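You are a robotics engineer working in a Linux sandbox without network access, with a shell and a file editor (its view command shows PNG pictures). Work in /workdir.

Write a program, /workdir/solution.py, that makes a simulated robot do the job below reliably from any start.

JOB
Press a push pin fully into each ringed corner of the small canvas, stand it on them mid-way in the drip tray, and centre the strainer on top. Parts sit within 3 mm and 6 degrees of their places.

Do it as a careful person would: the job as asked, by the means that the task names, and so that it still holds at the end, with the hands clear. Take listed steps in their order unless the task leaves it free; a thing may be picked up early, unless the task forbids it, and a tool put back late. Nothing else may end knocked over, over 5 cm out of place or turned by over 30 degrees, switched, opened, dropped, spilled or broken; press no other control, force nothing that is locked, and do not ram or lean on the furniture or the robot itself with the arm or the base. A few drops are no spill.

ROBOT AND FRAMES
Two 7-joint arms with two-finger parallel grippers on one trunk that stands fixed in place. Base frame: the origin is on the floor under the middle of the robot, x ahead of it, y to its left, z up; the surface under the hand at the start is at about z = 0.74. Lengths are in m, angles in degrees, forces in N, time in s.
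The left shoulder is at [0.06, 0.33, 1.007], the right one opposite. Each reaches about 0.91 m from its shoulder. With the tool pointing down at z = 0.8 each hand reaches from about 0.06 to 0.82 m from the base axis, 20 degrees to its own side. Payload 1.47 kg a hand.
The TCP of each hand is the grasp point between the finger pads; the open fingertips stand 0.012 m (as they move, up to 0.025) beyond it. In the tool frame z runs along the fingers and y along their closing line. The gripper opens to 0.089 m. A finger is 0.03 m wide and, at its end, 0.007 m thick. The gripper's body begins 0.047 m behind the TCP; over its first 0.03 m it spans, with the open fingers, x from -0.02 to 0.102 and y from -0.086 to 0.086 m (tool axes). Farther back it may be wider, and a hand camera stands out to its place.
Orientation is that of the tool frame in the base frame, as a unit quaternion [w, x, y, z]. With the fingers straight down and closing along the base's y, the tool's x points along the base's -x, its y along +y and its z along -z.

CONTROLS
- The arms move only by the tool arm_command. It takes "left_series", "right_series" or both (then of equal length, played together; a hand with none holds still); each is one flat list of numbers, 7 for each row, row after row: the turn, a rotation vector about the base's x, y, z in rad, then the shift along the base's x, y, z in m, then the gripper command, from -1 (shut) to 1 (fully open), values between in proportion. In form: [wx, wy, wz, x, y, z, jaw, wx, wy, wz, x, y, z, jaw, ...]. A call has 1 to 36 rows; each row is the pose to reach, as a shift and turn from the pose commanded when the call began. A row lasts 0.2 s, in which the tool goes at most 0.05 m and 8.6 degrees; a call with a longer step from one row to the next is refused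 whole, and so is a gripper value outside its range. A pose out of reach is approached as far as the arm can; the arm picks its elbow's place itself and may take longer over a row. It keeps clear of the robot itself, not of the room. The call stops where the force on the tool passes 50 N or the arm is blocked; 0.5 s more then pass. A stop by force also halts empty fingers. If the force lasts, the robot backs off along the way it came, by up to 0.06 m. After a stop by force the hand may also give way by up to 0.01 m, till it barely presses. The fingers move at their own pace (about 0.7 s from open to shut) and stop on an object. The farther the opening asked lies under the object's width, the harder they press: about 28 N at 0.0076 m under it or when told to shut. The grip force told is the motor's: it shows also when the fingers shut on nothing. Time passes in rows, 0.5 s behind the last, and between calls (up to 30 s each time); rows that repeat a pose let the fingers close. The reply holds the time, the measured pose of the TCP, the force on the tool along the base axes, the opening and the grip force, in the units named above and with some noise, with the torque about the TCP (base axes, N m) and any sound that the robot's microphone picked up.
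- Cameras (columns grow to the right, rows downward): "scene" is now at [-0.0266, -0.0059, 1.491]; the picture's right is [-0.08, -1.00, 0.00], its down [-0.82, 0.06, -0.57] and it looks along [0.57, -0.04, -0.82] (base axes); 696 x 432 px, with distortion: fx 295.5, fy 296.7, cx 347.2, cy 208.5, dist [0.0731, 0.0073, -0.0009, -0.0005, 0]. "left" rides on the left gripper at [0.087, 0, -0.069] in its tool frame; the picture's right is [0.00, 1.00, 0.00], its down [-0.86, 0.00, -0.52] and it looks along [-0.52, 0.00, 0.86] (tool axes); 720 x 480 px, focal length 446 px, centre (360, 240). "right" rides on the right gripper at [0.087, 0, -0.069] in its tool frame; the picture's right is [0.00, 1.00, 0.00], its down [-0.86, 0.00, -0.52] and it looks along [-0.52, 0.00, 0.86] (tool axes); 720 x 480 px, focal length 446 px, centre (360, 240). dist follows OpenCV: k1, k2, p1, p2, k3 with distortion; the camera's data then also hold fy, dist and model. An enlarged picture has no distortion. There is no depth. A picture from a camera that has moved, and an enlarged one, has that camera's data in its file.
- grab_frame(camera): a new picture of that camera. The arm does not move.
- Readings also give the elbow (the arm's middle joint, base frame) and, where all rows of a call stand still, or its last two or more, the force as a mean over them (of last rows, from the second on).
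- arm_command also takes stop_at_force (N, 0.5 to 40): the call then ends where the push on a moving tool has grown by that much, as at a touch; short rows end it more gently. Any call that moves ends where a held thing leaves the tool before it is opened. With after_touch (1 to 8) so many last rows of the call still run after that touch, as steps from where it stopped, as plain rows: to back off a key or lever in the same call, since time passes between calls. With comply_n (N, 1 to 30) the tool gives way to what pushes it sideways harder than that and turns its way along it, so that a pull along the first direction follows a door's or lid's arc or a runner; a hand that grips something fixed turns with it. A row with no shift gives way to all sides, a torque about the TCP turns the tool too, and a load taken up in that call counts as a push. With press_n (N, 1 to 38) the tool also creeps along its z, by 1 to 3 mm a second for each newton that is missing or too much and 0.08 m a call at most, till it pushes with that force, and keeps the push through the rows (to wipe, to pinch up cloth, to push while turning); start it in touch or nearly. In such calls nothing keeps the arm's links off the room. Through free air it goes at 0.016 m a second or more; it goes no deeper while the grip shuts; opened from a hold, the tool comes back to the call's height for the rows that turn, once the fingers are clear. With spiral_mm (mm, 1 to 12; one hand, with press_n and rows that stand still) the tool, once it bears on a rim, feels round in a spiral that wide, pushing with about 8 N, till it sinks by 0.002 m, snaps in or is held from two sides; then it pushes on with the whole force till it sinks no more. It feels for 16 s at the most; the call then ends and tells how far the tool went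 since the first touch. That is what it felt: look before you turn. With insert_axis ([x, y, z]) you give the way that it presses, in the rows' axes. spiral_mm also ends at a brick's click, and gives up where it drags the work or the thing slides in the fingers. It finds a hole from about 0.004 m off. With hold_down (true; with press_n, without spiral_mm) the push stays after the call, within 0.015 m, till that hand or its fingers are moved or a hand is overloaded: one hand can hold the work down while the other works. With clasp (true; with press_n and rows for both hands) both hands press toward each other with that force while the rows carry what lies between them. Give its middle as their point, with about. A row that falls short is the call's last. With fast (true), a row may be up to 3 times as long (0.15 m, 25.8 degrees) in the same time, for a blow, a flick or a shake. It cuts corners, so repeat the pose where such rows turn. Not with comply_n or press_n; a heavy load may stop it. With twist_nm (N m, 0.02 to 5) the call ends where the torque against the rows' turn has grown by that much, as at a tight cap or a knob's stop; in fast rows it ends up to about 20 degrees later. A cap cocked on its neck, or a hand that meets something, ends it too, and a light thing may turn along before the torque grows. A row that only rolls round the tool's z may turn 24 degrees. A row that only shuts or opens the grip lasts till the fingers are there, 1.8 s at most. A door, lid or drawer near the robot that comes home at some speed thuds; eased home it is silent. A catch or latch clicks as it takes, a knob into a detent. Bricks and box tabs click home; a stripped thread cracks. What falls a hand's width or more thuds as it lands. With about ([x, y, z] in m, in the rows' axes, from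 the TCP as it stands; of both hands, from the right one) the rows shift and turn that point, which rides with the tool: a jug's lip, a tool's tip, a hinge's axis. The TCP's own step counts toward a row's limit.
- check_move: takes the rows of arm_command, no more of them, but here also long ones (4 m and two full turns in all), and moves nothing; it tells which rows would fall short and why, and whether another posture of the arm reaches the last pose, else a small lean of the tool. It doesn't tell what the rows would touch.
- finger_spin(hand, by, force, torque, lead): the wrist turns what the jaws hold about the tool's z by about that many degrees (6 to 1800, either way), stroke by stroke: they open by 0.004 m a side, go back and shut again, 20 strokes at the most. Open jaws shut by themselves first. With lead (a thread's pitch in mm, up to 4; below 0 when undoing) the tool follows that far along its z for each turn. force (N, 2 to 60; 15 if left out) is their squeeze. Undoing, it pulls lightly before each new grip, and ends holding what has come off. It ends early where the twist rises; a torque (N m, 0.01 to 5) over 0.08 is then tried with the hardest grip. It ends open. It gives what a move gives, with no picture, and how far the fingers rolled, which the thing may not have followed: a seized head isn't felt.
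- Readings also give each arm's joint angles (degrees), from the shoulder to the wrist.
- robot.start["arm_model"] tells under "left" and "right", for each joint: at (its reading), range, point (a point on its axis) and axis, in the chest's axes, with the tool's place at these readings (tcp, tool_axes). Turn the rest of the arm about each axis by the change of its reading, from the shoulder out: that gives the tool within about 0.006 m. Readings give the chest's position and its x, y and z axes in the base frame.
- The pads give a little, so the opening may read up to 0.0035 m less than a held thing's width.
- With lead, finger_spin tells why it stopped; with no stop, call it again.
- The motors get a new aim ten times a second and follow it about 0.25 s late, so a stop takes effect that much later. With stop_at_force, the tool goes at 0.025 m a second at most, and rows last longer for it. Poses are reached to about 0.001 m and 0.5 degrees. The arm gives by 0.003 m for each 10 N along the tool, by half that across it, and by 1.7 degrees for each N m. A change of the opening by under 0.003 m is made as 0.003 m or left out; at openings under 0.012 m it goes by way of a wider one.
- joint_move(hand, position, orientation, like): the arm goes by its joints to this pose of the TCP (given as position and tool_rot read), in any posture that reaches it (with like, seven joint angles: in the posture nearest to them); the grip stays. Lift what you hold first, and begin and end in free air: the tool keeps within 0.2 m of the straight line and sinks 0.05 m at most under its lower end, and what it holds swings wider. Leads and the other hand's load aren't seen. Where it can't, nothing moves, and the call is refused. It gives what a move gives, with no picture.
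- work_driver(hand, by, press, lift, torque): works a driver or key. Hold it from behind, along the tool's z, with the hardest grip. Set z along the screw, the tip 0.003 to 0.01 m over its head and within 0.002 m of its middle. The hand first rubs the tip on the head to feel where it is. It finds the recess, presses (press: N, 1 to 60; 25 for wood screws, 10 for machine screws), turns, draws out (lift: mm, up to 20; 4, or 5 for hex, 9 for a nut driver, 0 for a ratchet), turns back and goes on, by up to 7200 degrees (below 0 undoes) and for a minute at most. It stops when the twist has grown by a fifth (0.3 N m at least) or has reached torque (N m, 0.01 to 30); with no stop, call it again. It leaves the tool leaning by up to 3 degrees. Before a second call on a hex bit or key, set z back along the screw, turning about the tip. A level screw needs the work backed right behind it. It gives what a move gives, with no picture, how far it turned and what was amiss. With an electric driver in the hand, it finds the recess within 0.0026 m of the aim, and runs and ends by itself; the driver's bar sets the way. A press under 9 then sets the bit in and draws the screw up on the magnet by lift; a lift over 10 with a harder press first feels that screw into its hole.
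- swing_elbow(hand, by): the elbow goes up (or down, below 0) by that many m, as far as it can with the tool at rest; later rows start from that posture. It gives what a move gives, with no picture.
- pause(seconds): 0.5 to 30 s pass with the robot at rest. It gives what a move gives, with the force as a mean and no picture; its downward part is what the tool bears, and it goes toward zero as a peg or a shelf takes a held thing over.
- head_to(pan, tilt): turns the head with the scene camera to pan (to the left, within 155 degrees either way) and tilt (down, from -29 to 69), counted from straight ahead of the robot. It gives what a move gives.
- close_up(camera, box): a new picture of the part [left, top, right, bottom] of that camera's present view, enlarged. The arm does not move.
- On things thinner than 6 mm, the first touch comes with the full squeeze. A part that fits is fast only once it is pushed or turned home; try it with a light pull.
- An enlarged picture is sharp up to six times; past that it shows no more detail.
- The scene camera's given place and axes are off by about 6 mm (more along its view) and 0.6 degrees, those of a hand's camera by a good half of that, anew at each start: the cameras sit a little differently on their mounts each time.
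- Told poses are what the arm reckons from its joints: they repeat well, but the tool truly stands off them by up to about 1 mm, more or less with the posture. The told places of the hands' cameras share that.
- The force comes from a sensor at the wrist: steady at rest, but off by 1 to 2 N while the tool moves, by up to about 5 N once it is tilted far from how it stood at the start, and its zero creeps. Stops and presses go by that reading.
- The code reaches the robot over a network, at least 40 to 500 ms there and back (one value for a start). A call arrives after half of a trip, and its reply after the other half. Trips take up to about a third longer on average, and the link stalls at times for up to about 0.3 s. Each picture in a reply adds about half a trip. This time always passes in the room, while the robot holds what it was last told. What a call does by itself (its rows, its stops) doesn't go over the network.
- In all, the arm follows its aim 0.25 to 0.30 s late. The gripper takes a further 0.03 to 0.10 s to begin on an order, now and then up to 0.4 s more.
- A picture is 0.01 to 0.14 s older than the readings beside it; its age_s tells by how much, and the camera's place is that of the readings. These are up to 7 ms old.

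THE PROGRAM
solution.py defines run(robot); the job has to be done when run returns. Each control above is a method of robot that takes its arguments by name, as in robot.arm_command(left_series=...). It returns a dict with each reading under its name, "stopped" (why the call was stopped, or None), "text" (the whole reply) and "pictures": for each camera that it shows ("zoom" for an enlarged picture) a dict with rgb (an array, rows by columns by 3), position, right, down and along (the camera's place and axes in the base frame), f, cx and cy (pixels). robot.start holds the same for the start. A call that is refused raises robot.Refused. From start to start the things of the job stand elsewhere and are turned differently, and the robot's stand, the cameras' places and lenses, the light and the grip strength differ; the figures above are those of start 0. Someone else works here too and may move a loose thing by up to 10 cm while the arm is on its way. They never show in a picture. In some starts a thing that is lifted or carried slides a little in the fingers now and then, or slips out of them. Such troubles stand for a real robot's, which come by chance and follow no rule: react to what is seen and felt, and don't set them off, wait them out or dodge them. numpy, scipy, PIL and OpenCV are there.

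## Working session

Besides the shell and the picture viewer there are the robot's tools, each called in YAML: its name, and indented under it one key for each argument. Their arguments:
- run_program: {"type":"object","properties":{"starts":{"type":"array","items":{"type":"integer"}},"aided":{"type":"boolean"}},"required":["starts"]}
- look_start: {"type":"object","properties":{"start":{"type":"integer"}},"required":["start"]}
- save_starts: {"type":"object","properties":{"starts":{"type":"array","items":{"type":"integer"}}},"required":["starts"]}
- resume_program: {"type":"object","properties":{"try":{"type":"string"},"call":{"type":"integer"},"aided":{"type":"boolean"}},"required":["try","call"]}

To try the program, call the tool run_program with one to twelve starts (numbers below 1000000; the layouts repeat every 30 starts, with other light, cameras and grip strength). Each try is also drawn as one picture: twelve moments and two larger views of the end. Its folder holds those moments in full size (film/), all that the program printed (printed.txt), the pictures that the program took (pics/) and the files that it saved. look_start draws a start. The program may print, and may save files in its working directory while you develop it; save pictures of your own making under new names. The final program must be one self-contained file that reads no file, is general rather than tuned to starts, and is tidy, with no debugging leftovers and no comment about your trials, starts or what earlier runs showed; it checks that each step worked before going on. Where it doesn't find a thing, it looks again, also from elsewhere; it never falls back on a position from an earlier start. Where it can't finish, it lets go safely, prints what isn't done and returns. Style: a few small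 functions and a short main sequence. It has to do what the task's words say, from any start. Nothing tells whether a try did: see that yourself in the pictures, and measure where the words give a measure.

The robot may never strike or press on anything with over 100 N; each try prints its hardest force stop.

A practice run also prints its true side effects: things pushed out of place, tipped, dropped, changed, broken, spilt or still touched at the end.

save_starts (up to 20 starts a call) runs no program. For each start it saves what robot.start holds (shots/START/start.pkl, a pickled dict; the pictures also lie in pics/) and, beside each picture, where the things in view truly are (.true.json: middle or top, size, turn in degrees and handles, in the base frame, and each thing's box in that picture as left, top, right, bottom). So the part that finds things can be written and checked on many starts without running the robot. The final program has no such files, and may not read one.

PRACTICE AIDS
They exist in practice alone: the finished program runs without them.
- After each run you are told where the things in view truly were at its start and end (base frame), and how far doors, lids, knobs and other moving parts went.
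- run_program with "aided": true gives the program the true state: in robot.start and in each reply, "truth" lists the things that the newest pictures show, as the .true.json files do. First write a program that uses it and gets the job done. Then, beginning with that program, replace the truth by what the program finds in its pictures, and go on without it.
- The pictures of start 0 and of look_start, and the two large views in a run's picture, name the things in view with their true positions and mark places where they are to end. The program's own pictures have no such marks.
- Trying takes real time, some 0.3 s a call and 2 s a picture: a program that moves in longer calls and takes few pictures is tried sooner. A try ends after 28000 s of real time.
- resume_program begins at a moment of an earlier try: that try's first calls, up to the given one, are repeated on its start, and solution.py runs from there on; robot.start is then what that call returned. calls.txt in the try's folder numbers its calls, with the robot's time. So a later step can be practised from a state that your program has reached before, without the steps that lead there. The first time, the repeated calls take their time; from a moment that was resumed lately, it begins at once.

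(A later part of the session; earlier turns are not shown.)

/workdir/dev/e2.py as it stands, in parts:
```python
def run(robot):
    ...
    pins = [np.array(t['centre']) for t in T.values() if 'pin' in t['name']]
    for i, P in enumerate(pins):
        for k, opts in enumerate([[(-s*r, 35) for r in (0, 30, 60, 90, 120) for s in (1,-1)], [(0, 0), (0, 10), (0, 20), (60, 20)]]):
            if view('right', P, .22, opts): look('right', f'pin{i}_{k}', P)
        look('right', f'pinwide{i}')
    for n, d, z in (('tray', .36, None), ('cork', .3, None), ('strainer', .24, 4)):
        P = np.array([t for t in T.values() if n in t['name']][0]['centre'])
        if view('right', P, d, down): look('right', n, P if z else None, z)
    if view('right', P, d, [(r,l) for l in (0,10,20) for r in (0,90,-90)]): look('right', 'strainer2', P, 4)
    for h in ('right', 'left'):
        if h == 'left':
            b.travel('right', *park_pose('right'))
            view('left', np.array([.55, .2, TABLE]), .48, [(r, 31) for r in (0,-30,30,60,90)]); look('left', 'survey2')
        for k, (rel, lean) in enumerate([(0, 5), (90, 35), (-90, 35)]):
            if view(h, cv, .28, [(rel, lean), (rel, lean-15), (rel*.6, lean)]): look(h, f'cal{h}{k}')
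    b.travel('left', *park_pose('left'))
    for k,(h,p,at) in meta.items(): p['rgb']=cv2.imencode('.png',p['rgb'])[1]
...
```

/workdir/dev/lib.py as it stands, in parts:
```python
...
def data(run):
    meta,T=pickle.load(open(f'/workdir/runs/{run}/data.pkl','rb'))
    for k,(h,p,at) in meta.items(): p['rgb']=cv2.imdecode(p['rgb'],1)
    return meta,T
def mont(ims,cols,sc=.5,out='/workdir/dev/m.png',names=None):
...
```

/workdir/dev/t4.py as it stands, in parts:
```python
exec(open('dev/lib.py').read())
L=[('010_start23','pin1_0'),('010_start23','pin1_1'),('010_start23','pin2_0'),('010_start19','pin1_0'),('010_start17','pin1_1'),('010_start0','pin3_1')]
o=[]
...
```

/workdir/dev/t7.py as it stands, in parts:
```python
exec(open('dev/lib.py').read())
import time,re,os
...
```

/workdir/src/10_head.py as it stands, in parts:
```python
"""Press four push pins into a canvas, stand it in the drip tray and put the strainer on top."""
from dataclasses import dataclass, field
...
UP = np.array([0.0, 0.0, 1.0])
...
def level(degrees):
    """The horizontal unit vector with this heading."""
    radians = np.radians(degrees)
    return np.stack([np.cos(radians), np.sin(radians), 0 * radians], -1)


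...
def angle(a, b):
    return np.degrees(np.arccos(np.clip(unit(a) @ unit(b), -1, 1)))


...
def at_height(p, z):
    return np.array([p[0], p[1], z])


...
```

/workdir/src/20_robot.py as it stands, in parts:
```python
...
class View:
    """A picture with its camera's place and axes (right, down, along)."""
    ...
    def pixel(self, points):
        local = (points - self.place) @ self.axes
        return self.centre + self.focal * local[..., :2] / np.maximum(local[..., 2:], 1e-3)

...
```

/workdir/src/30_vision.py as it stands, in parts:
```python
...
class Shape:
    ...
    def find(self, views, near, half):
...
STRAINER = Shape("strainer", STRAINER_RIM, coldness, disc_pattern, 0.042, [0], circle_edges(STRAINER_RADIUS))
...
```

```bash
cd /workdir; grep -v " press " runs/015_start9/log.txt | cut -c1-170; grep " press " runs/015_start9/log.txt | sed -n 1,32p | cut -d']' -f2- | tr '\n' ';' | sed 's/press//g; s/  */ /g'; tail -2 runs/015_start9/calls.txt
```

```text
[33 60s r48] checkpoint ready
[42 74s r64] loose [[0.696, 0.148, 0.75], [0.626, -0.049, 0.75], [0.663, 0.047, 0.75], [0.626, 0.13, 0.75]]
[46 86s r73] grasp left collar 15.8 Pin([685.4 148.2 751.5],[-1.    0.    0.03]) 0
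[62 116s r95] held left Pin([-9.  -0.  18.1],[ 1.   -0.   -0.01]) 0.42 err [ 0.7  1.3 -1.2] dtilt -1.0
[62 116s r97] held left Pin([-9.  -0.  18.1],[ 1.   -0.   -0.01]) 0.42 err [ 0.7  1.3 -1.2] dtilt -1.0
[74 134s r113] held right Pin([ 1.2  0.  31.5],[-0.02 -0.    1.  ]) 0.58 err [0.3 0.8 0.5] dtilt -0.8
[97 159s r135] snapped True
[100 163s r137] top [ 1.7544  0.4063 -0.3   ]
[105 169s r142] grasp right collar 15.8 Pin([623.  -38.8 747.5],[-0.3   0.95  0.03]) 0
[124 195s r161] held right Pin([-8.5 -0.  18.6],[ 1.   -0.    0.01]) 0.54 err [0.6 1.  0.4] dtilt -0.6
[136 212s r176] held left Pin([-0.9 -0.  37. ],[0.02 0.   1.  ]) 0.62 err [ 0.9  0.3 -1.2] dtilt -0.6
[158 236s r200] snapped True
[161 240s r202] top [ 0.2466 -0.1513  0.    ]
[167 248s r209] grasp right collar 15.8 Pin([670.2  41.1 751.5],[ 0.79 -0.61  0.03]) 0
[186 271s r231] held right Pin([ 7.7 -0.  18.3],[-1.   -0.    0.01]) 0.53 err [-0.   0.8 -1.6] dtilt 0.2
[199 289s r248] held left Pin([-1.2 -0.  37.6],[0.01 0.   1.  ]) 0.65 err [ 1.1  1.1 -2.2] dtilt -0.0
[225 317s r274] snapped True
[228 321s r277] top [ 0.1252 -0.4786 -0.6   ]
[233 327s r283] grasp left body 9.5 Pin([621.2 138.9 751.5],[-0.42  0.91  0.03]) 0
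[253 352s r302] grasp left collar 15.8 Pin([661.6 158.  751.5],[-0.16  0.99  0.03]) 0
[271 374s r322] held left Pin([-7.8 -0.  18.5],[ 1. -0. -0.]) 0.61 err [ 0.2  1.5 -2. ] dtilt 0.3
[282 391s r336] held right Pin([-1.  -0.  34.4],[0.01 0.   1.  ]) 0.44 err [-0.9 -0.3 -1.5] dtilt -0.4
[309 419s r361] snapped True
[312 423s r364] top [ 0.2424  0.1134 -0.6   ]
[313 424s r365] checkpoint pins
 10.3 [0.7 0.1] [0.2 0. 0.3]; 9.5 [-0.4 -0.2] [-0.1 -0.4 0.2]; 8.2 [-0.1 0.1] [-0.6 -0.6 2.7]; 7.6 [0. 0.2] [-0.7 -0.8 3.5]; 7.2 [-0.4 0.2] [0.3 0.2 4.8]; 6.9 [-0.5 0.1] [-0.3 -0.2 5.7]; 6.6 [-0.1 -0.3] [-0.4 0.5 7.2]; 5.7 [0.3 0. ] [-1.9 -1.3 9.6]; 5.6 [ 0.3 -0.1] [-0.7 0. 10.1]; 5.2 [0.5 0. ] [ 0.9 0.7 11.4]; 5.1 [0.3 0. ] [ 0.9 0.3 12.7]; 4.9 [ 0.1 -0.1] [ 1.5 0.1 13.5]; 4.7 [ 0. -0.2] [ 1.2 0.8 14.7]; 4.1 [-0.5 -0.3] [ 1. 0.3 16.8]; 3.8 [-0.5 -0.4] [ 0.7 0.3 18.3]; 0.0 [-0.6 -0.3] [ 0.7 0.7 15.3]; 11.3 [0.2 0.3] [-0.1 0.1 0. ]; 9.7 [ 0.2 -0.1] [-0.2 0. -0.1]; 7.7 [-0.1 -0.2] [-0.4 0. 0.1]; 7.3 [ 0.3 -0.4] [ 0.1 -0.1 1.1]; 6.6 [-0.3 -0.2] [ 1.1 -0.9 3. ]; 5.8 [0.3 0.3] [ 0.8 -0.5 4.2]; 5.4 [-0. -0.2] [-0.2 -0.2 6.1]; 5.1 [-0.2 -0.1] [ 1.2 -0.8 7.5]; 4.5 [-0.1 0.1] [ 0.4 -0.4 9.6]; 4.1 [-0.2 0.1] [ 0.3 -1.4 10. ]; 3.6 [-0. 0.5] [-0.5 -0.6 12.7]; 3.3 [-0.4 0.2] [ 0.1 -0.3 14. ]; 2.9 [-0.5 0.3] [ 0.1 -0.7 15.4]; 2.3 [-0. 0.6] [-0.4 -0.2 17.7]; -0.7 [-0.4 0.3] [ 1.4 -1.1 14. ]; 10.3 [-0.2 -0.1] [ 0. -0.2 -0.1];313 424.4 s arm_command
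314 426.9 s joint_move
```

```bash
cd /workdir; cat > dev/t8.py <<'EOF'
exec(open('dev/lib.py').read())
ims=[]
for run in ['010_start0','010_start17','010_start19','010_start23']:
    m,T=data(run); t=[t for t in T if 'strainer' in t['name']][0]
    for k in ('strainer','strainer2'):
        if k not in m: continue
        v=View(m[k][1]); im=np.ascontiguousarray(v.rgb.astype(np.uint8)); c=np.array(t['centre'])
        sp=STRAINER.find([v],c,.015); print(run,k,None if sp is None else ((sp.place-c)*1e3).round(1), round(angle(c-v.place,-UP)))
        if sp is not None:
            for z,r in ((.74,.02),(.76,.0268),(.774,.0055)):
                for q in v.pixel(at_height(sp.place,z)+r*level(np.arange(0,360,15.))): cv2.circle(im,tuple(int(x) for x in q),2,(255,0,0),-1)
        ims.append(im)
mont(ims[2:6],2,.8)
EOF
python3 dev/t8.py
```

```text
010_start0 strainer [-1.9 -2.   3. ] 0
010_start0 strainer2 [-4.5 -1.7  3. ] 31
010_start17 strainer [2.8 3.2 3. ] 0
010_start17 strainer2 [4.2 2.1 3. ] 31
010_start19 strainer [-1.3  2.8  3. ] 0
010_start19 strainer2 [-1.3  2.   3. ] 21
010_start23 strainer [-0.5  3.5  3. ] 1
```

View /workdir/dev/m.png

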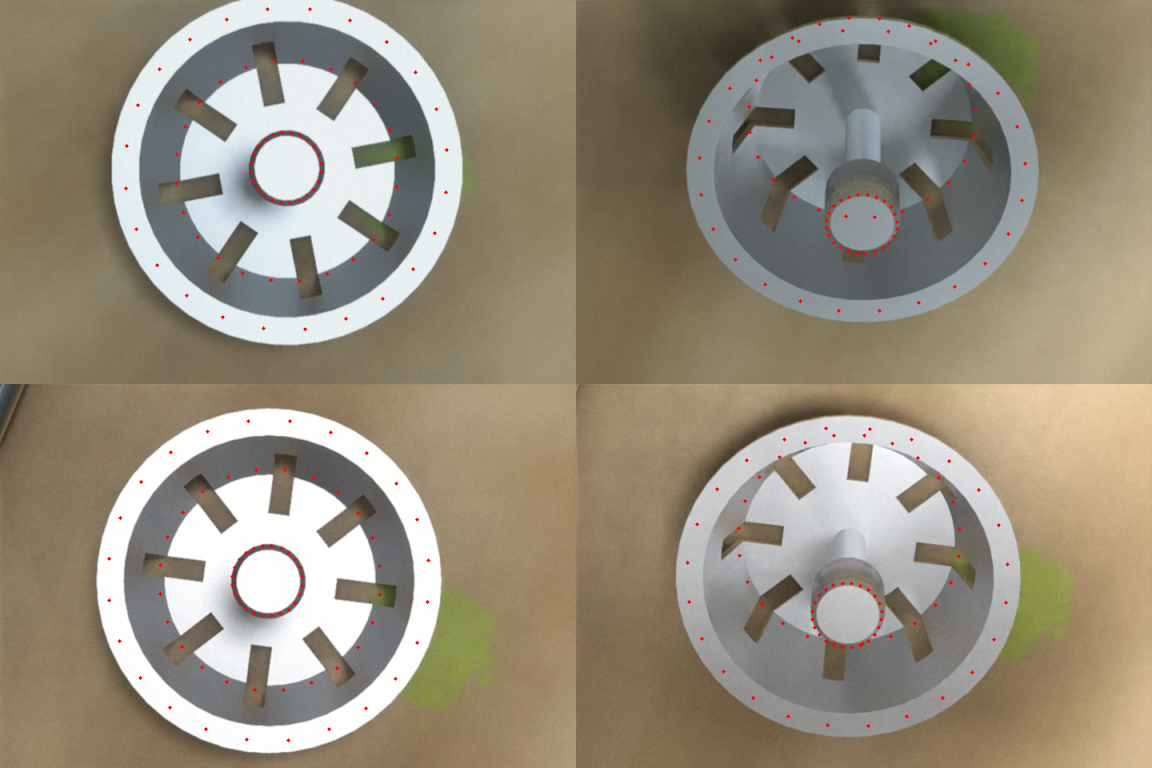

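```bash
cd /workdir && ls && wc -l src/*.py dev/*.py && cat src/10_head.py src/20_robot.py
```

```text
dev
pics
runs
shots
solution.py
src
start0
  118 src/10_head.py
  210 src/20_robot.py
  202 src/30_vision.py
  164 src/35_pinvision.py
   48 src/37_held.py
   91 src/40_room.py
  154 src/45_worker.py
   68 src/50_grasp.py
  334 src/60_pins.py
   22 src/90_main.py
   71 dev/base.py
   18 dev/dbg.py
   27 dev/e1.py
   42 dev/e2.py
   18 dev/e3.py
   91 dev/e4.py
   17 dev/e5.py
   23 dev/lib.py
   22 dev/meas1.py
   10 dev/mont.py
   62 dev/note.py
   15 dev/ov.py
    8 dev/ov2.py
   13 dev/ov3.py
   11 dev/t1.py
   10 dev/t2.py
   36 dev/t3.py
   10 dev/t4.py
   41 dev/t5.py
   13 dev/t6.py
   45 dev/t7.py
   13 dev/t8.py
 2027 total
"""Press four push pins into a canvas, stand it in the drip tray and put the strainer on top."""
from dataclasses import dataclass, field

import cv2
import numpy as np
from scipy import ndimage
from scipy.optimize import least_squares
from scipy.spatial.transform import Rotation

HANDS = ("left", "right")
SIDE = {"left": 1.0, "right": -1.0}
SHOULDER = {hand: np.array([0.06, 0.33 * SIDE[hand], 1.007]) for hand in HANDS}
CAMERA_IN_TOOL = np.array([0.087, 0.0, -0.069])
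CAMERA_TILT = 31.2
FULL_OPENING = 0.089
FINGER_HALF, FINGER_THICK, TIP = 0.0155, 0.007, 0.025
PLAY, APPROACH, HOVER, PRESS_STEP = 0.004, 0.06, 0.03, 0.0015
MAX_LEAN = 33
MAX_STRETCH = 0.643
MAX_ELBOW_Y = 0.44
UP = np.array([0.0, 0.0, 1.0])

TABLE = 0.74
CANVAS_HALF, CANVAS_THICK, FABRIC, OPENING_HALF, RING_OFFSET = 0.075, 0.017, 0.002, 0.0485, 0.062
TRAY_HALF, TRAY_HEIGHT, TRAY_FLOOR, TRAY_WALL = 0.105, 0.014, 0.004, 0.006
CORK_HALF, CORK_HEIGHT = (0.075, 0.022), 0.020
STRAINER_RADIUS, STRAINER_RIM, STRAINER_HEIGHT, KNOB = 0.0268, 0.020, 0.034, 0.011
LEAFLET_HALF, LEAFLET_DEPTH, LEAFLET_HEIGHT = 0.21, 0.19, 0.265
PIN_LENGTH, PIN_RADIUS, NEEDLE = 0.020, 0.0075, 0.009
# Collar, waist and head of a pin: from, to (along the needle, from its root) and radius.
PIN_PARTS = ((-0.003, 0.0, 0.0075), (-0.017, -0.003, 0.0052), (-0.020, -0.017, 0.007))
WORK_MIDDLE, WORK_HALF = np.array([0.57, 0.0, TABLE]), 0.36
# Rounds of looking over the table: how the cameras are turned, and where each looks.
SURVEYS = ((0, {"right": [(0.42, -0.06), (0.68, -0.16)], "left": [(0.68, 0.08), (0.45, 0.16)]}),
           (40, {"right": [(0.55, -0.25), (0.75, -0.05)], "left": [(0.55, 0.05)]}))
CORNERS = np.array([[1, 1, 0], [-1, 1, 0], [-1, -1, 0], [1, -1, 0]])


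class Trouble(Exception):
    """A step did not work out."""


# ---------------------------------------------------------------- geometry

def unit(v):
    return np.asarray(v, float) / np.linalg.norm(v, axis=-1, keepdims=True)


def turn(axis, degrees):
    return Rotation.from_rotvec(unit(axis) * np.radians(degrees)).as_matrix()


def level(degrees):
    """The horizontal unit vector with this heading."""
    radians = np.radians(degrees)
    return np.stack([np.cos(radians), np.sin(radians), 0 * radians], -1)


def heading(v):
    return np.degrees(np.arctan2(v[1], v[0]))


def angle(a, b):
    return np.degrees(np.arccos(np.clip(unit(a) @ unit(b), -1, 1)))


def wrap(degrees, period=360):
    return (degrees + period / 2) % period - period / 2


def at_height(p, z):
    return np.array([p[0], p[1], z])


def swing(a, b):
    """The shortest rotation that takes direction a to direction b."""
    axis = np.cross(a, b)
    return turn(axis, angle(a, b)) if np.linalg.norm(axis) > 1e-9 else np.eye(3)


def frame(z, x):
    """Axes with this z and with x as near to the given one as can be."""
    z = unit(z)
    y = unit(np.cross(z, x))
    return np.column_stack([np.cross(y, z), y, z])


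def square_to(z):
    """Any axes with this z."""
    return frame(z, level(0) if abs(z[2]) > 0.95 else UP)


def grid(*ranges, step):
    """Points that fill a box, at most `step` apart."""
    ticks = [np.linspace(a, b, int(np.ceil(abs(b - a) / step - 1e-6)) + 1) for a, b in ranges]
    return np.stack(np.meshgrid(*ticks), -1).reshape(-1, len(ranges))


def pointing(camera_heading, lean=0.0):
    """Tool axes: fingers down, leaning by `lean` toward the side where the camera stands out."""
    out = level(camera_heading)
    return frame(np.sin(np.radians(lean)) * out - np.cos(np.radians(lean)) * UP, out + 1e-3 * lean * UP)


def other(hand):
    return HANDS[1 - HANDS.index(hand)]


def bearing(hand, p):
    return heading(p - SHOULDER[hand])


def stretch(hand, p, axes):
    """How far the wrist is from the shoulder at this pose; the arm is straight at 0.649 m."""
    back = SHOULDER[hand] - (p - 0.247 * axes[:, 2])
    along = back @ axes[:, 2]
    return np.hypot(along, np.linalg.norm(back - along * axes[:, 2]) - 0.076)


# ---------------------------------------------------------------- the robot

class View:
    """A picture with its camera's place and axes (right, down, along)."""

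    def __init__(self, picture, correction=np.zeros(6)):
        self.picture = picture
        self.rgb = picture["rgb"].astype(np.float32)
        axes = Rotation.from_matrix(np.column_stack([picture[k] for k in ("right", "down", "along")]))
        self.place = picture["position"] + axes.apply(correction[:3])
        self.axes = (axes * Rotation.from_rotvec(correction[3:])).as_matrix()
        self.focal = picture["f"]
        self.centre = np.array([picture["cx"], picture["cy"]]) - 0.5

    def pixel(self, points):
        local = (points - self.place) @ self.axes
        return self.centre + self.focal * local[..., :2] / np.maximum(local[..., 2:], 1e-3)

    def ray(self, pixels):
        flat = (np.asarray(pixels, float) - self.centre) / self.focal
        return flat @ self.axes[:, :2].T + self.axes[:, 2]

    def on_level(self, pixels, z):
        ray = self.ray(pixels)
        return self.place + ray * (z - self.place[2]) / ray[..., 2:]

    def past_fingers(self):
        """The picture with NaN where the open fingers may hide the scene."""
        if self.focal > 600:
            return self.rgb
        rows, columns = np.indices(self.rgb.shape[:2])
        across = np.abs(columns - self.centre[0]) / self.focal
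        hidden = ((rows - self.centre[1]) / self.focal > 0.12) & (across > 0.3)
        dark = cv2.dilate((self.rgb.max(2) < 62).astype(np.uint8), np.ones((7, 7))) > 0
        return np.where((hidden & dark)[..., None], np.float32(np.nan), self.rgb)

    def sample(self, image, points):
        """The image's values where these points are seen; NaN outside of the picture."""
        u, v = np.moveaxis(self.pixel(points).astype(np.float32), -1, 0)
        return cv2.remap(image, u, v, cv2.INTER_LINEAR, borderValue=(np.nan,) * 3)


class Arm:
    """Kinematics of one arm, from the model that the robot gives."""

    def __init__(self, hand, start):
        model = start["arm_model"][hand]
        self.hand = hand
        self.zero = np.array(model["at"])
        self.limits = np.array(model["range"]).T + [[6], [-6]]
        self.points = np.array(model["point"] + [model["tcp"]]) + start["chest position"]
        self.joint_axes = unit(model["axis"])
        self.tool = Rotation.from_matrix(np.array(model["tool_axes"]).T).as_matrix()

    def chain(self, joints):
        """The joints' places with the TCP last, the joints' axes, and the tool's axes."""
        turns = Rotation.from_rotvec(self.joint_axes * np.radians(joints - self.zero)[:, None]).as_matrix()
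        points, axes, total = [self.points[0]], [], np.eye(3)
        for k in range(7):
            axes.append(total @ self.joint_axes[k])
            total = total @ turns[k]
            points.append(points[-1] + total @ (self.points[k + 1] - self.points[k]))
        return np.array(points), np.array(axes), total @ self.tool

    def solve(self, p, tool):
        """Joint angles for this pose with the elbow upright and the wrist bent, or None."""
        if stretch(self.hand, p, tool) > MAX_STRETCH:
            return None
        toward = bearing(self.hand, p - 0.247 * tool[:, 2])
        twist = wrap(heading(swing(tool[:, 2], -UP) @ tool[:, 0]) - toward)
        joints = np.array([-SIDE[self.hand] * toward, 10, 0, 100, 0, 70, SIDE[self.hand] * twist])
        for step in range(40):
            points, axes, now = self.chain(joints)
            error = np.r_[p - points[-1], 0.3 * Rotation.from_matrix(tool @ now.T).as_rotvec()]
            if step > 5 and np.abs(error).max() < 3e-4:
                sound = joints[5] > 15 and joints[3] < 168 and abs(points[3, 1]) < MAX_ELBOW_Y
                return joints if sound else None
            jacobian = np.vstack([np.cross(axes, points[-1] - points[:7]).T, 0.3 * axes.T])
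            wanted = np.radians(np.clip(joints, *self.limits) - joints)
            firmness = np.where(np.abs(joints - self.limits).min(0) < 0.01, 3.0, 0.004)
            wanted[2], firmness[2] = -np.radians(joints[2]), 0.008
            change = np.linalg.lstsq(np.vstack([jacobian, np.diag(firmness)]),
                                     np.r_[error, firmness * wanted], rcond=None)[0]
            joints = np.clip(joints + np.degrees(change) / max(1, np.abs(change).max() / 0.4), *self.limits)
        return None


class Body:
    """Absolute motions, grips and pictures on top of the robot's controls."""

    def __init__(self, robot):
        self.robot = robot
        self.told = dict(robot.start)
        self.arms = {hand: Arm(hand, robot.start) for hand in HANDS}
        self.opening = {hand: FULL_OPENING for hand in HANDS}
        self.correction = {hand: np.zeros(6) for hand in HANDS}

    def call(self, control, **arguments):
        reply = getattr(self.robot, control)(**arguments)
        self.told.update(reply)
        return reply

    def pose(self, hand):
        w, x, y, z = self.told[hand + "_tool_rot"]
        return np.array(self.told[hand + "_position"]), Rotation.from_quat([x, y, z, w]).as_matrix()

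    def width(self, hand):
        return self.told[hand + "_gripper_width"]

    def joints(self, hand):
        return np.array(self.told[hand + "_joint angles"])

    def force(self, hand):
        return np.array(self.told[hand + "_contact_force"])

    def play(self, paths, **options):
        """Follows {hand: [(place, axes, opening), ...]}; returns why it stopped, if it did."""
        length = max(map(len, paths.values()))
        for first in range(0, length, 36):
            series = {}
            for hand, path in paths.items():
                p0, axes0 = self.pose(hand)
                rows = []
                for p, axes, opening in (path + path[-1:] * length)[first:min(first + 36, length)]:
                    rows += [*Rotation.from_matrix(axes @ axes0.T).as_rotvec(), *(p - p0),
                             2 * opening / FULL_OPENING - 1]
                    self.opening[hand] = opening
                series[hand + "_series"] = [float(value) for value in rows]
            stopped = self.call("arm_command", **series, **options)["stopped"]
            if stopped:
                return stopped
        return None

    def line(self, hand, p, axes=None, speed=0.15):
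        """The straight path to this pose."""
        p0, axes0 = self.pose(hand)
        spin = Rotation.from_matrix((axes0 if axes is None else axes) @ axes0.T).as_rotvec()
        steps = int(max(np.linalg.norm(p - p0) / (0.2 * speed), np.degrees(np.linalg.norm(spin)) / 7)) + 1
        return [(p0 + s * (p - p0), Rotation.from_rotvec(s * spin).as_matrix() @ axes0, self.opening[hand])
                for s in np.arange(1, steps + 1) / steps]

    def go(self, hand, p, axes=None, speed=0.15):
        """A short straight move, checked for arrival."""
        axes = self.pose(hand)[1] if axes is None else axes
        for _ in range(3):
            stopped = self.play({hand: self.line(hand, p, axes, speed)})
            if self.is_at(hand, p, axes):
                return
            if stopped:
                break
        raise Trouble(f"the {hand} hand did not get to its place ({stopped or 'out of reach'})")

    def settle(self, hand, p, axes):
        """Takes out what is left of the error after a move."""
        for _ in range(3):
            if np.linalg.norm(self.pose(hand)[0] - p) > 0.0006:
                self.play({hand: [(p, axes, self.opening[hand])]})

    def by_joints(self, hand, joints):
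        """A move through free air to this posture, in legs that turn no joint very far."""
        legs = int(np.abs(joints - self.joints(hand)).max() / 130) + 1
        for posture in np.linspace(self.joints(hand), joints, legs + 1)[1:]:
            points, _, axes = self.arms[hand].chain(posture)
            x, y, z, w = Rotation.from_matrix(axes).as_quat()
            self.call("joint_move", hand=hand, position=points[-1].tolist(), orientation=[w, x, y, z],
                      like=posture.tolist())

    def is_at(self, hand, p, axes):
        now, now_axes = self.pose(hand)
        return (np.linalg.norm(now - p) < 0.002
                and Rotation.from_matrix(axes @ now_axes.T).magnitude() < np.radians(1.2))

    def shift(self, hand, by, speed=0.1):
        self.go(hand, self.pose(hand)[0] + by, speed=speed)

    def feel(self, hand, p, force=4.0, speed=0.025):
        """Moves straight toward a place until the push has grown by this force; tells how far short it is."""
        stopped = self.play({hand: self.line(hand, p, speed=speed)}, stop_at_force=force)
        return np.linalg.norm(self.pose(hand)[0] - p) if stopped else 0.0

    def grip(self, hand, opening):
        self.play({hand: [(*self.pose(hand), opening)] * 2})
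        return self.width(hand)

    def look(self, hand, at=None, zoom=6.0):
        """A picture from this hand's camera; with `at`, enlarged around that point."""
        if at is None:
            picture = self.call("grab_frame", camera=hand)["pictures"][hand]
        else:
            p, axes = self.pose(hand)
            tilt = np.radians(CAMERA_TILT)
            along = axes @ [-np.sin(tilt), 0, np.cos(tilt)]
            wide = View(dict(rgb=np.zeros(0), position=p + axes @ CAMERA_IN_TOOL, along=along,
                             right=axes[:, 1], down=np.cross(along, axes[:, 1]),
                             **{k: self.robot.start["pictures"][hand][k] for k in ("f", "cx", "cy")}),
                        self.correction[hand])
            size = np.array(self.robot.start["pictures"][hand]["rgb"].shape[1::-1])
            half = size / 2 / zoom
            middle = np.clip(wide.pixel(at), half, size - half)
            box = [int(round(value)) for value in (*(middle - half), *(middle + half))]
            picture = self.call("close_up", camera=hand, box=box)["pictures"]["zoom"]
        return View(picture, self.correction[hand])


def camera_pose(target, distance, camera_heading, lean=CAMERA_TILT):
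    """The tool's pose at which its camera looks at the target from this distance."""
    axes = pointing(camera_heading, lean)
    along = pointing(camera_heading, lean - CAMERA_TILT)[:, 2]
    return target - distance * along - axes @ CAMERA_IN_TOOL, axes
```

```bash
cd /workdir && cat src/30_vision.py src/40_room.py
```

```text
# ---------------------------------------------------------------- flat things

@dataclass
class Spot:
    """Where a thing stands: the middle of its top and its turn about the vertical."""
    place: np.ndarray
    yaw: float = 0.0

    def world(self, points):
        return self.place + np.asarray(points) @ turn(UP, self.yaw).T

    def local(self, points):
        return (points - self.place) @ turn(UP, self.yaw)


def ratio(rgb, a, b):
    return np.log((rgb[..., a] + 12) / (rgb[..., b] + 12))


def warmth(rgb):
    """High on wood and cork; low on fabric, metal and the tray."""
    return ratio(rgb, 0, 2)


def coldness(rgb):
    return -warmth(rgb)


def redness(rgb):
    return ratio(rgb, 0, 1)


def lightness(rgb):
    return np.log(rgb[..., 0] + 12)


def greenness(rgb):
    """Above zero on the pins, but not on lime or teal paint."""
    return np.minimum(ratio(rgb, 1, 0) - 0.3, ratio(rgb, 1, 2) - 0.17)


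def canvas_pattern(u, v):
    far, near = np.maximum(abs(u), abs(v)), np.minimum(abs(u), abs(v))
    white = (far < OPENING_HALF) | ((far > 0.063) & (far < CANVAS_HALF) & (near < 0.05))
    return np.where(far < CANVAS_HALF + 0.008, white, np.nan)


def box_pattern(half_u, half_v, border, depth=1.0):
    def pattern(u, v):
        outside = np.maximum(abs(u) - half_u, abs(v) - half_v)
        return np.where((outside < border) & (outside > -depth), outside < 0, np.nan)
    return pattern


def disc_pattern(u, v):
    return np.where(np.hypot(u, v) < STRAINER_RADIUS + 0.014, np.hypot(u, v) < STRAINER_RADIUS, np.nan)


def leaflet_pattern(u, v):
    return np.where((abs(u) < LEAFLET_HALF + 0.01) & (abs(v) < 0.022), (v > 0) & (abs(u) < LEAFLET_HALF), np.nan)


def top_view(views, middle, half, cell=0.002):
    """The level of `middle` as seen from above, out of the steepest views; NaN where unseen."""
    steps = np.arange(-half, half + cell / 2, cell)
    points = middle + np.stack(np.meshgrid(steps, steps, [0.0]), -1)[:, :, 0]
    picture = np.full(points.shape, np.nan, np.float32)
    best = np.zeros(points.shape[:2])
    for view in views:
        colours = view.sample(view.past_fingers(), points)
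        steep = unit(view.place - points)[..., 2] * np.isfinite(colours[..., 0])
        picture[steep > best] = colours[steep > best]
        best = np.maximum(best, steep)
    return picture, points


def search(views, feature, pattern, size, middle, half, yaws):
    """The spot within `half` of `middle` where the pattern fits best, and how well (up to 1)."""
    cell, cells = 0.002, int(size / 0.002)
    picture, points = top_view(views, middle, half + cells * cell, cell)
    seen = np.isfinite(picture[..., 0]).astype(np.float32)
    values = np.nan_to_num(feature(picture) - np.nanmedian(feature(picture)))
    steps = np.arange(-cells, cells + 1) * cell
    grid = np.stack(np.meshgrid(steps, steps, [0.0]), -1)[:, :, 0]
    best = None, 0.0
    for yaw in yaws:
        wanted = pattern(*np.moveaxis(grid @ turn(UP, yaw), -1, 0)[:2])
        used, wanted = np.isfinite(wanted), np.nan_to_num(wanted)
        count, total, squares, inside, product = (
            cv2.matchTemplate(image, kernel.astype(np.float32), cv2.TM_CCORR) for image, kernel in
            ((seen, used), (values, used), (values ** 2, used), (seen, wanted), (values, wanted)))
        count = np.maximum(count, 1)
        spread = (squares - total ** 2 / count + count * 0.02 ** 2) * (inside - inside ** 2 / count)
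        score = (product - total * inside / count) / np.sqrt(np.maximum(spread, 1e-3))
        score *= np.minimum(1, count / (0.8 * used.sum())) ** 2
        row, column = np.unravel_index(score.argmax(), score.shape)
        if score[row, column] > best[1]:
            best = Spot(points[row + cells, column + cells], yaw), float(score[row, column])
    return best


def box_edges(half_u, half_v, corner=0.006, facing=1):
    """Points along a rectangle's sides, short of the corners, and their normals."""
    points, normals = [], []
    for k, (out, along) in enumerate([(half_u, half_v), (half_v, half_u)] * 2):
        for s in np.linspace(corner - along, along - corner, 24):
            points.append(out * level(90 * k) + s * level(90 * k + 90))
            normals.append(facing * level(90 * k))
    return np.array(points), np.array(normals)


def circle_edges(radius, facing=1):
    normals = level(np.arange(0, 360, 6.0))
    return radius * normals, facing * normals


def snap(view, feature, spot, edges, reach=0.005):
    """Moves an outline onto edges where the feature falls along the normals.

    Returns the spot and the share of the outline that lies on such an edge.
    """
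    local, local_normals = edges
    blur = max(0.6, 0.0003 * view.focal / np.linalg.norm(spot.place - view.place))
    image = cv2.GaussianBlur(feature(view.past_fingers()), None, blur)
    for span in (reach, 0.002):
        points, normals = spot.world(local), local_normals @ turn(UP, spot.yaw).T
        steps = np.linspace(-span, span, 81)
        profiles = view.sample(image, points[:, None] + steps[:, None] * normals[:, None])
        slopes = np.nan_to_num(-ndimage.gaussian_filter1d(profiles, 0.0003 / (span / 40), order=1))
        peak = slopes.max(1, keepdims=True)
        weights = np.maximum(slopes - 0.7 * peak, 0) + 1e-12
        offsets = weights @ steps / weights.sum(1)
        found = peak[:, 0] > max(0.25 * np.percentile(peak, 75), 0.6 * span / 40 / 0.02)
        if found.sum() < 8:
            return spot, 0.0
        arms = points - spot.place
        design = np.column_stack([normals[:, :2], np.cross(arms, normals)[:, 2], (arms * normals).sum(1)])[found]
        fit = least_squares(lambda x: np.r_[(design @ x - offsets[found]) * 1e3, x * [20, 20, 5, 20]], np.zeros(4),
                            loss="soft_l1", f_scale=0.2)
        spot = Spot(spot.place + [*fit.x[:2], 0], spot.yaw + np.degrees(fit.x[2]))
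        local = local * (1 + np.clip(fit.x[3], -0.04, 0.04))
    return spot, np.sum(np.abs(fit.fun[:-4]) < 0.6) / len(local)


@dataclass
class Shape:
    """How a flat thing is recognised."""
    name: str
    height: float
    feature: object
    pattern: object
    size: float
    yaws: object
    edges: tuple
    least_score: float = 0.6
    least_share: float = 0.45

    def find(self, views, near, half):
        spot, score = search(views, self.feature, self.pattern, self.size,
                             at_height(near, TABLE + self.height), half, self.yaws)
        if score < self.least_score:
            return None
        spot, share = max((snap(view, self.feature, spot, self.edges) for view in views), key=lambda fit: fit[1])
        return spot if share >= self.least_share else None


CANVAS = Shape("canvas", CANVAS_THICK, coldness, canvas_pattern, 0.12, range(0, 90, 3),
               box_edges(0.063, 0.063, 0.018, -1))
TRAY = Shape("drip tray", TRAY_HEIGHT - 0.001, coldness, box_pattern(TRAY_HALF, TRAY_HALF, 0.016, 0.025), 0.17,
             range(0, 90, 3), box_edges(TRAY_HALF, TRAY_HALF, 0.018))
CORK = Shape("cork block", CORK_HEIGHT, redness, box_pattern(*CORK_HALF, 0.012), 0.096, range(0, 180, 3),
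             box_edges(*CORK_HALF), 0.5, 0.0)
STRAINER = Shape("strainer", STRAINER_RIM, coldness, disc_pattern, 0.042, [0], circle_edges(STRAINER_RADIUS))
LEAFLET = Shape("leaflet", 0.0, coldness, leaflet_pattern, 0.222, range(-70, 26, 2),
                (np.outer(np.linspace(-0.19, 0.19, 60), level(0)), np.tile(level(-90), (60, 1))), 0.6, 0.3)


def ring_places(canvas):
    return canvas.world(RING_OFFSET * CORNERS)


def find_ring(view, near, reach=0.003):
    """The middle of the ring at about this place, or None."""
    outer, inner = circle_edges(0.006, -1), circle_edges(0.0045)
    spot, share = snap(view, lightness, Spot(near), outer, reach)
    if share > 0.6:
        again, share = snap(view, lightness, spot, inner, 0.0012)
        if share > 0.6:
            return (spot.place + again.place) / 2
    return None


def camera_correction(sightings, canvas):
    """The camera's offset on its mount, from [(picture, ring number, pixel)], and the misfit in px."""
    def misfit(x):
        rings = ring_places(Spot(canvas.place + x[6:9], canvas.yaw + np.degrees(x[9])))
        views = {id(picture): View(dict(picture, rgb=np.zeros(0)), x[:6]) for picture, _, _ in sightings}
        errors = [views[id(picture)].pixel(rings[k]) - pixel for picture, k, pixel in sightings]
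        return np.r_[np.ravel(errors), x[:3] / 0.01, x[3:6] / 0.012, x[8] / 0.001]
    fit = least_squares(misfit, np.zeros(10), x_scale=0.001)
    return fit.x[:6], np.sqrt(np.mean(fit.fun[:-7] ** 2))


# ---------------------------------------------------------------- what is in the way

def pad_outline():
    """Points round a finger's pad, in the tool's x-z plane."""
    radius = 0.004
    corner = [FINGER_HALF - radius, 0, TIP - radius] + radius * level(np.arange(0, 91, 30.0))[:, [0, 2, 1]]
    half = np.vstack([corner, grid((FINGER_HALF, FINGER_HALF), (0, 0), (-0.015, 0.016), step=0.006),
                      grid((0.002, 0.007), (0, 0), (TIP, TIP), step=0.005)])
    return np.vstack([half, half * [-1, 1, 1]])


def finger_points(opening):
    """Points on the fingers' ends, in the tool frame."""
    finger = np.vstack([pad_outline(), pad_outline() + [0, FINGER_THICK, 0],
                        grid((-0.008, 0.008), (0.0135, 0.0135), (-0.015, 0.017), step=0.008)])
    finger += [0, opening / 2, -3.8 * max(0, opening - 0.03) ** 2]
    return np.vstack([finger, finger * [1, -1, 1]])


def hand_points(opening):
    """Points on the whole hand with its camera, in the tool frame."""
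    knuckle = 0.055 + 0.35 * opening
    link = np.linspace([0, opening / 2 + 0.02, -0.012], [0, knuckle, -0.04], 5)
    links = np.vstack([link * [1, y, 1] + [x, 0, 0] for x in (-0.015, 0.015) for y in (-1, 1)])
    return np.vstack([finger_points(opening), links,
                      grid((-0.02, 0.02), (-knuckle, knuckle), (-0.06, -0.045), step=0.02),
                      grid((-0.056, 0.04), (-0.05, 0.05), (-0.12, -0.08), step=0.04),
                      grid((0.072, 0.106), (-0.014, 0.014), (-0.1, -0.06), step=0.02)])


def beside_or_above(sideways, upward):
    """The distance from a thing that stands on the table, given those from its outline and its top."""
    return np.where((sideways > 0) & (upward > 0), np.hypot(sideways, upward), np.maximum(sideways, upward))


def outside_box(local, half, corner=0.0):
    """The horizontal distance from a rectangle's outline; below zero inside."""
    over = np.abs(local[..., :2]) - half + corner
    return beside_or_above(over[..., 0], over[..., 1]) - corner


@dataclass
class Room:
    """Where the things were last seen."""
    canvas: Spot = None
    tray: Spot = None
    strainer: Spot = None
    cork: Spot = None
    leaflet: Spot = None
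    loose: list = field(default_factory=list)
    filled: set = field(default_factory=set)

    def seated(self):
        return [Pin(ring_places(self.canvas)[k], -UP) for k in self.filled]

    def floor(self, points):
        """The height of the surface that a pin would lie on."""
        height = np.full(np.shape(points)[:-1], TABLE)
        for spot, half, thick in ((self.tray, TRAY_HALF, TRAY_FLOOR), (self.canvas, CANVAS_HALF, FABRIC)):
            if spot:
                height = np.maximum(height, TABLE + thick * (outside_box(spot.local(points), half) < 0))
        return height

    def gap(self, points, pins=()):
        """How far these points are from everything that stands on the table."""
        gaps = [np.full(np.shape(points)[:-1], 1.0)]
        if self.tray:
            rim = np.abs(outside_box(self.tray.local(points), TRAY_HALF, 0.014) + TRAY_WALL / 2) - TRAY_WALL / 2
            gaps.append(beside_or_above(rim, points[..., 2] - TABLE - TRAY_HEIGHT))
        if self.canvas:
            local = self.canvas.local(points)
            bars = np.maximum(outside_box(local, CANVAS_HALF), -outside_box(local, OPENING_HALF))
            gaps.append(beside_or_above(bars, local[..., 2]))
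        if self.cork:
            local = self.cork.local(points)
            gaps.append(beside_or_above(outside_box(local, CORK_HALF), local[..., 2]))
        if self.strainer:
            local = self.strainer.local(points)
            gaps.append(beside_or_above(np.hypot(local[..., 0], local[..., 1]) - STRAINER_RADIUS,
                                        local[..., 2] - STRAINER_HEIGHT + STRAINER_RIM))
        if self.leaflet:
            u, v, w = np.moveaxis(self.leaflet.local(points), -1, 0)
            before = (w * LEAFLET_DEPTH - v * LEAFLET_HEIGHT) / np.hypot(LEAFLET_DEPTH, LEAFLET_HEIGHT)
            gaps.append(np.maximum.reduce([before, np.abs(u) - LEAFLET_HALF, w - LEAFLET_HEIGHT]) - 0.004)
        for pin in [*pins, *self.seated()]:
            along = (points - pin.middle) @ pin.axis
            across = np.linalg.norm(points - pin.middle - along[..., None] * pin.axis, axis=-1)
            gaps.append(beside_or_above(across - PIN_RADIUS, np.abs(along) - PIN_LENGTH / 2))
        return np.min(gaps, 0)
```

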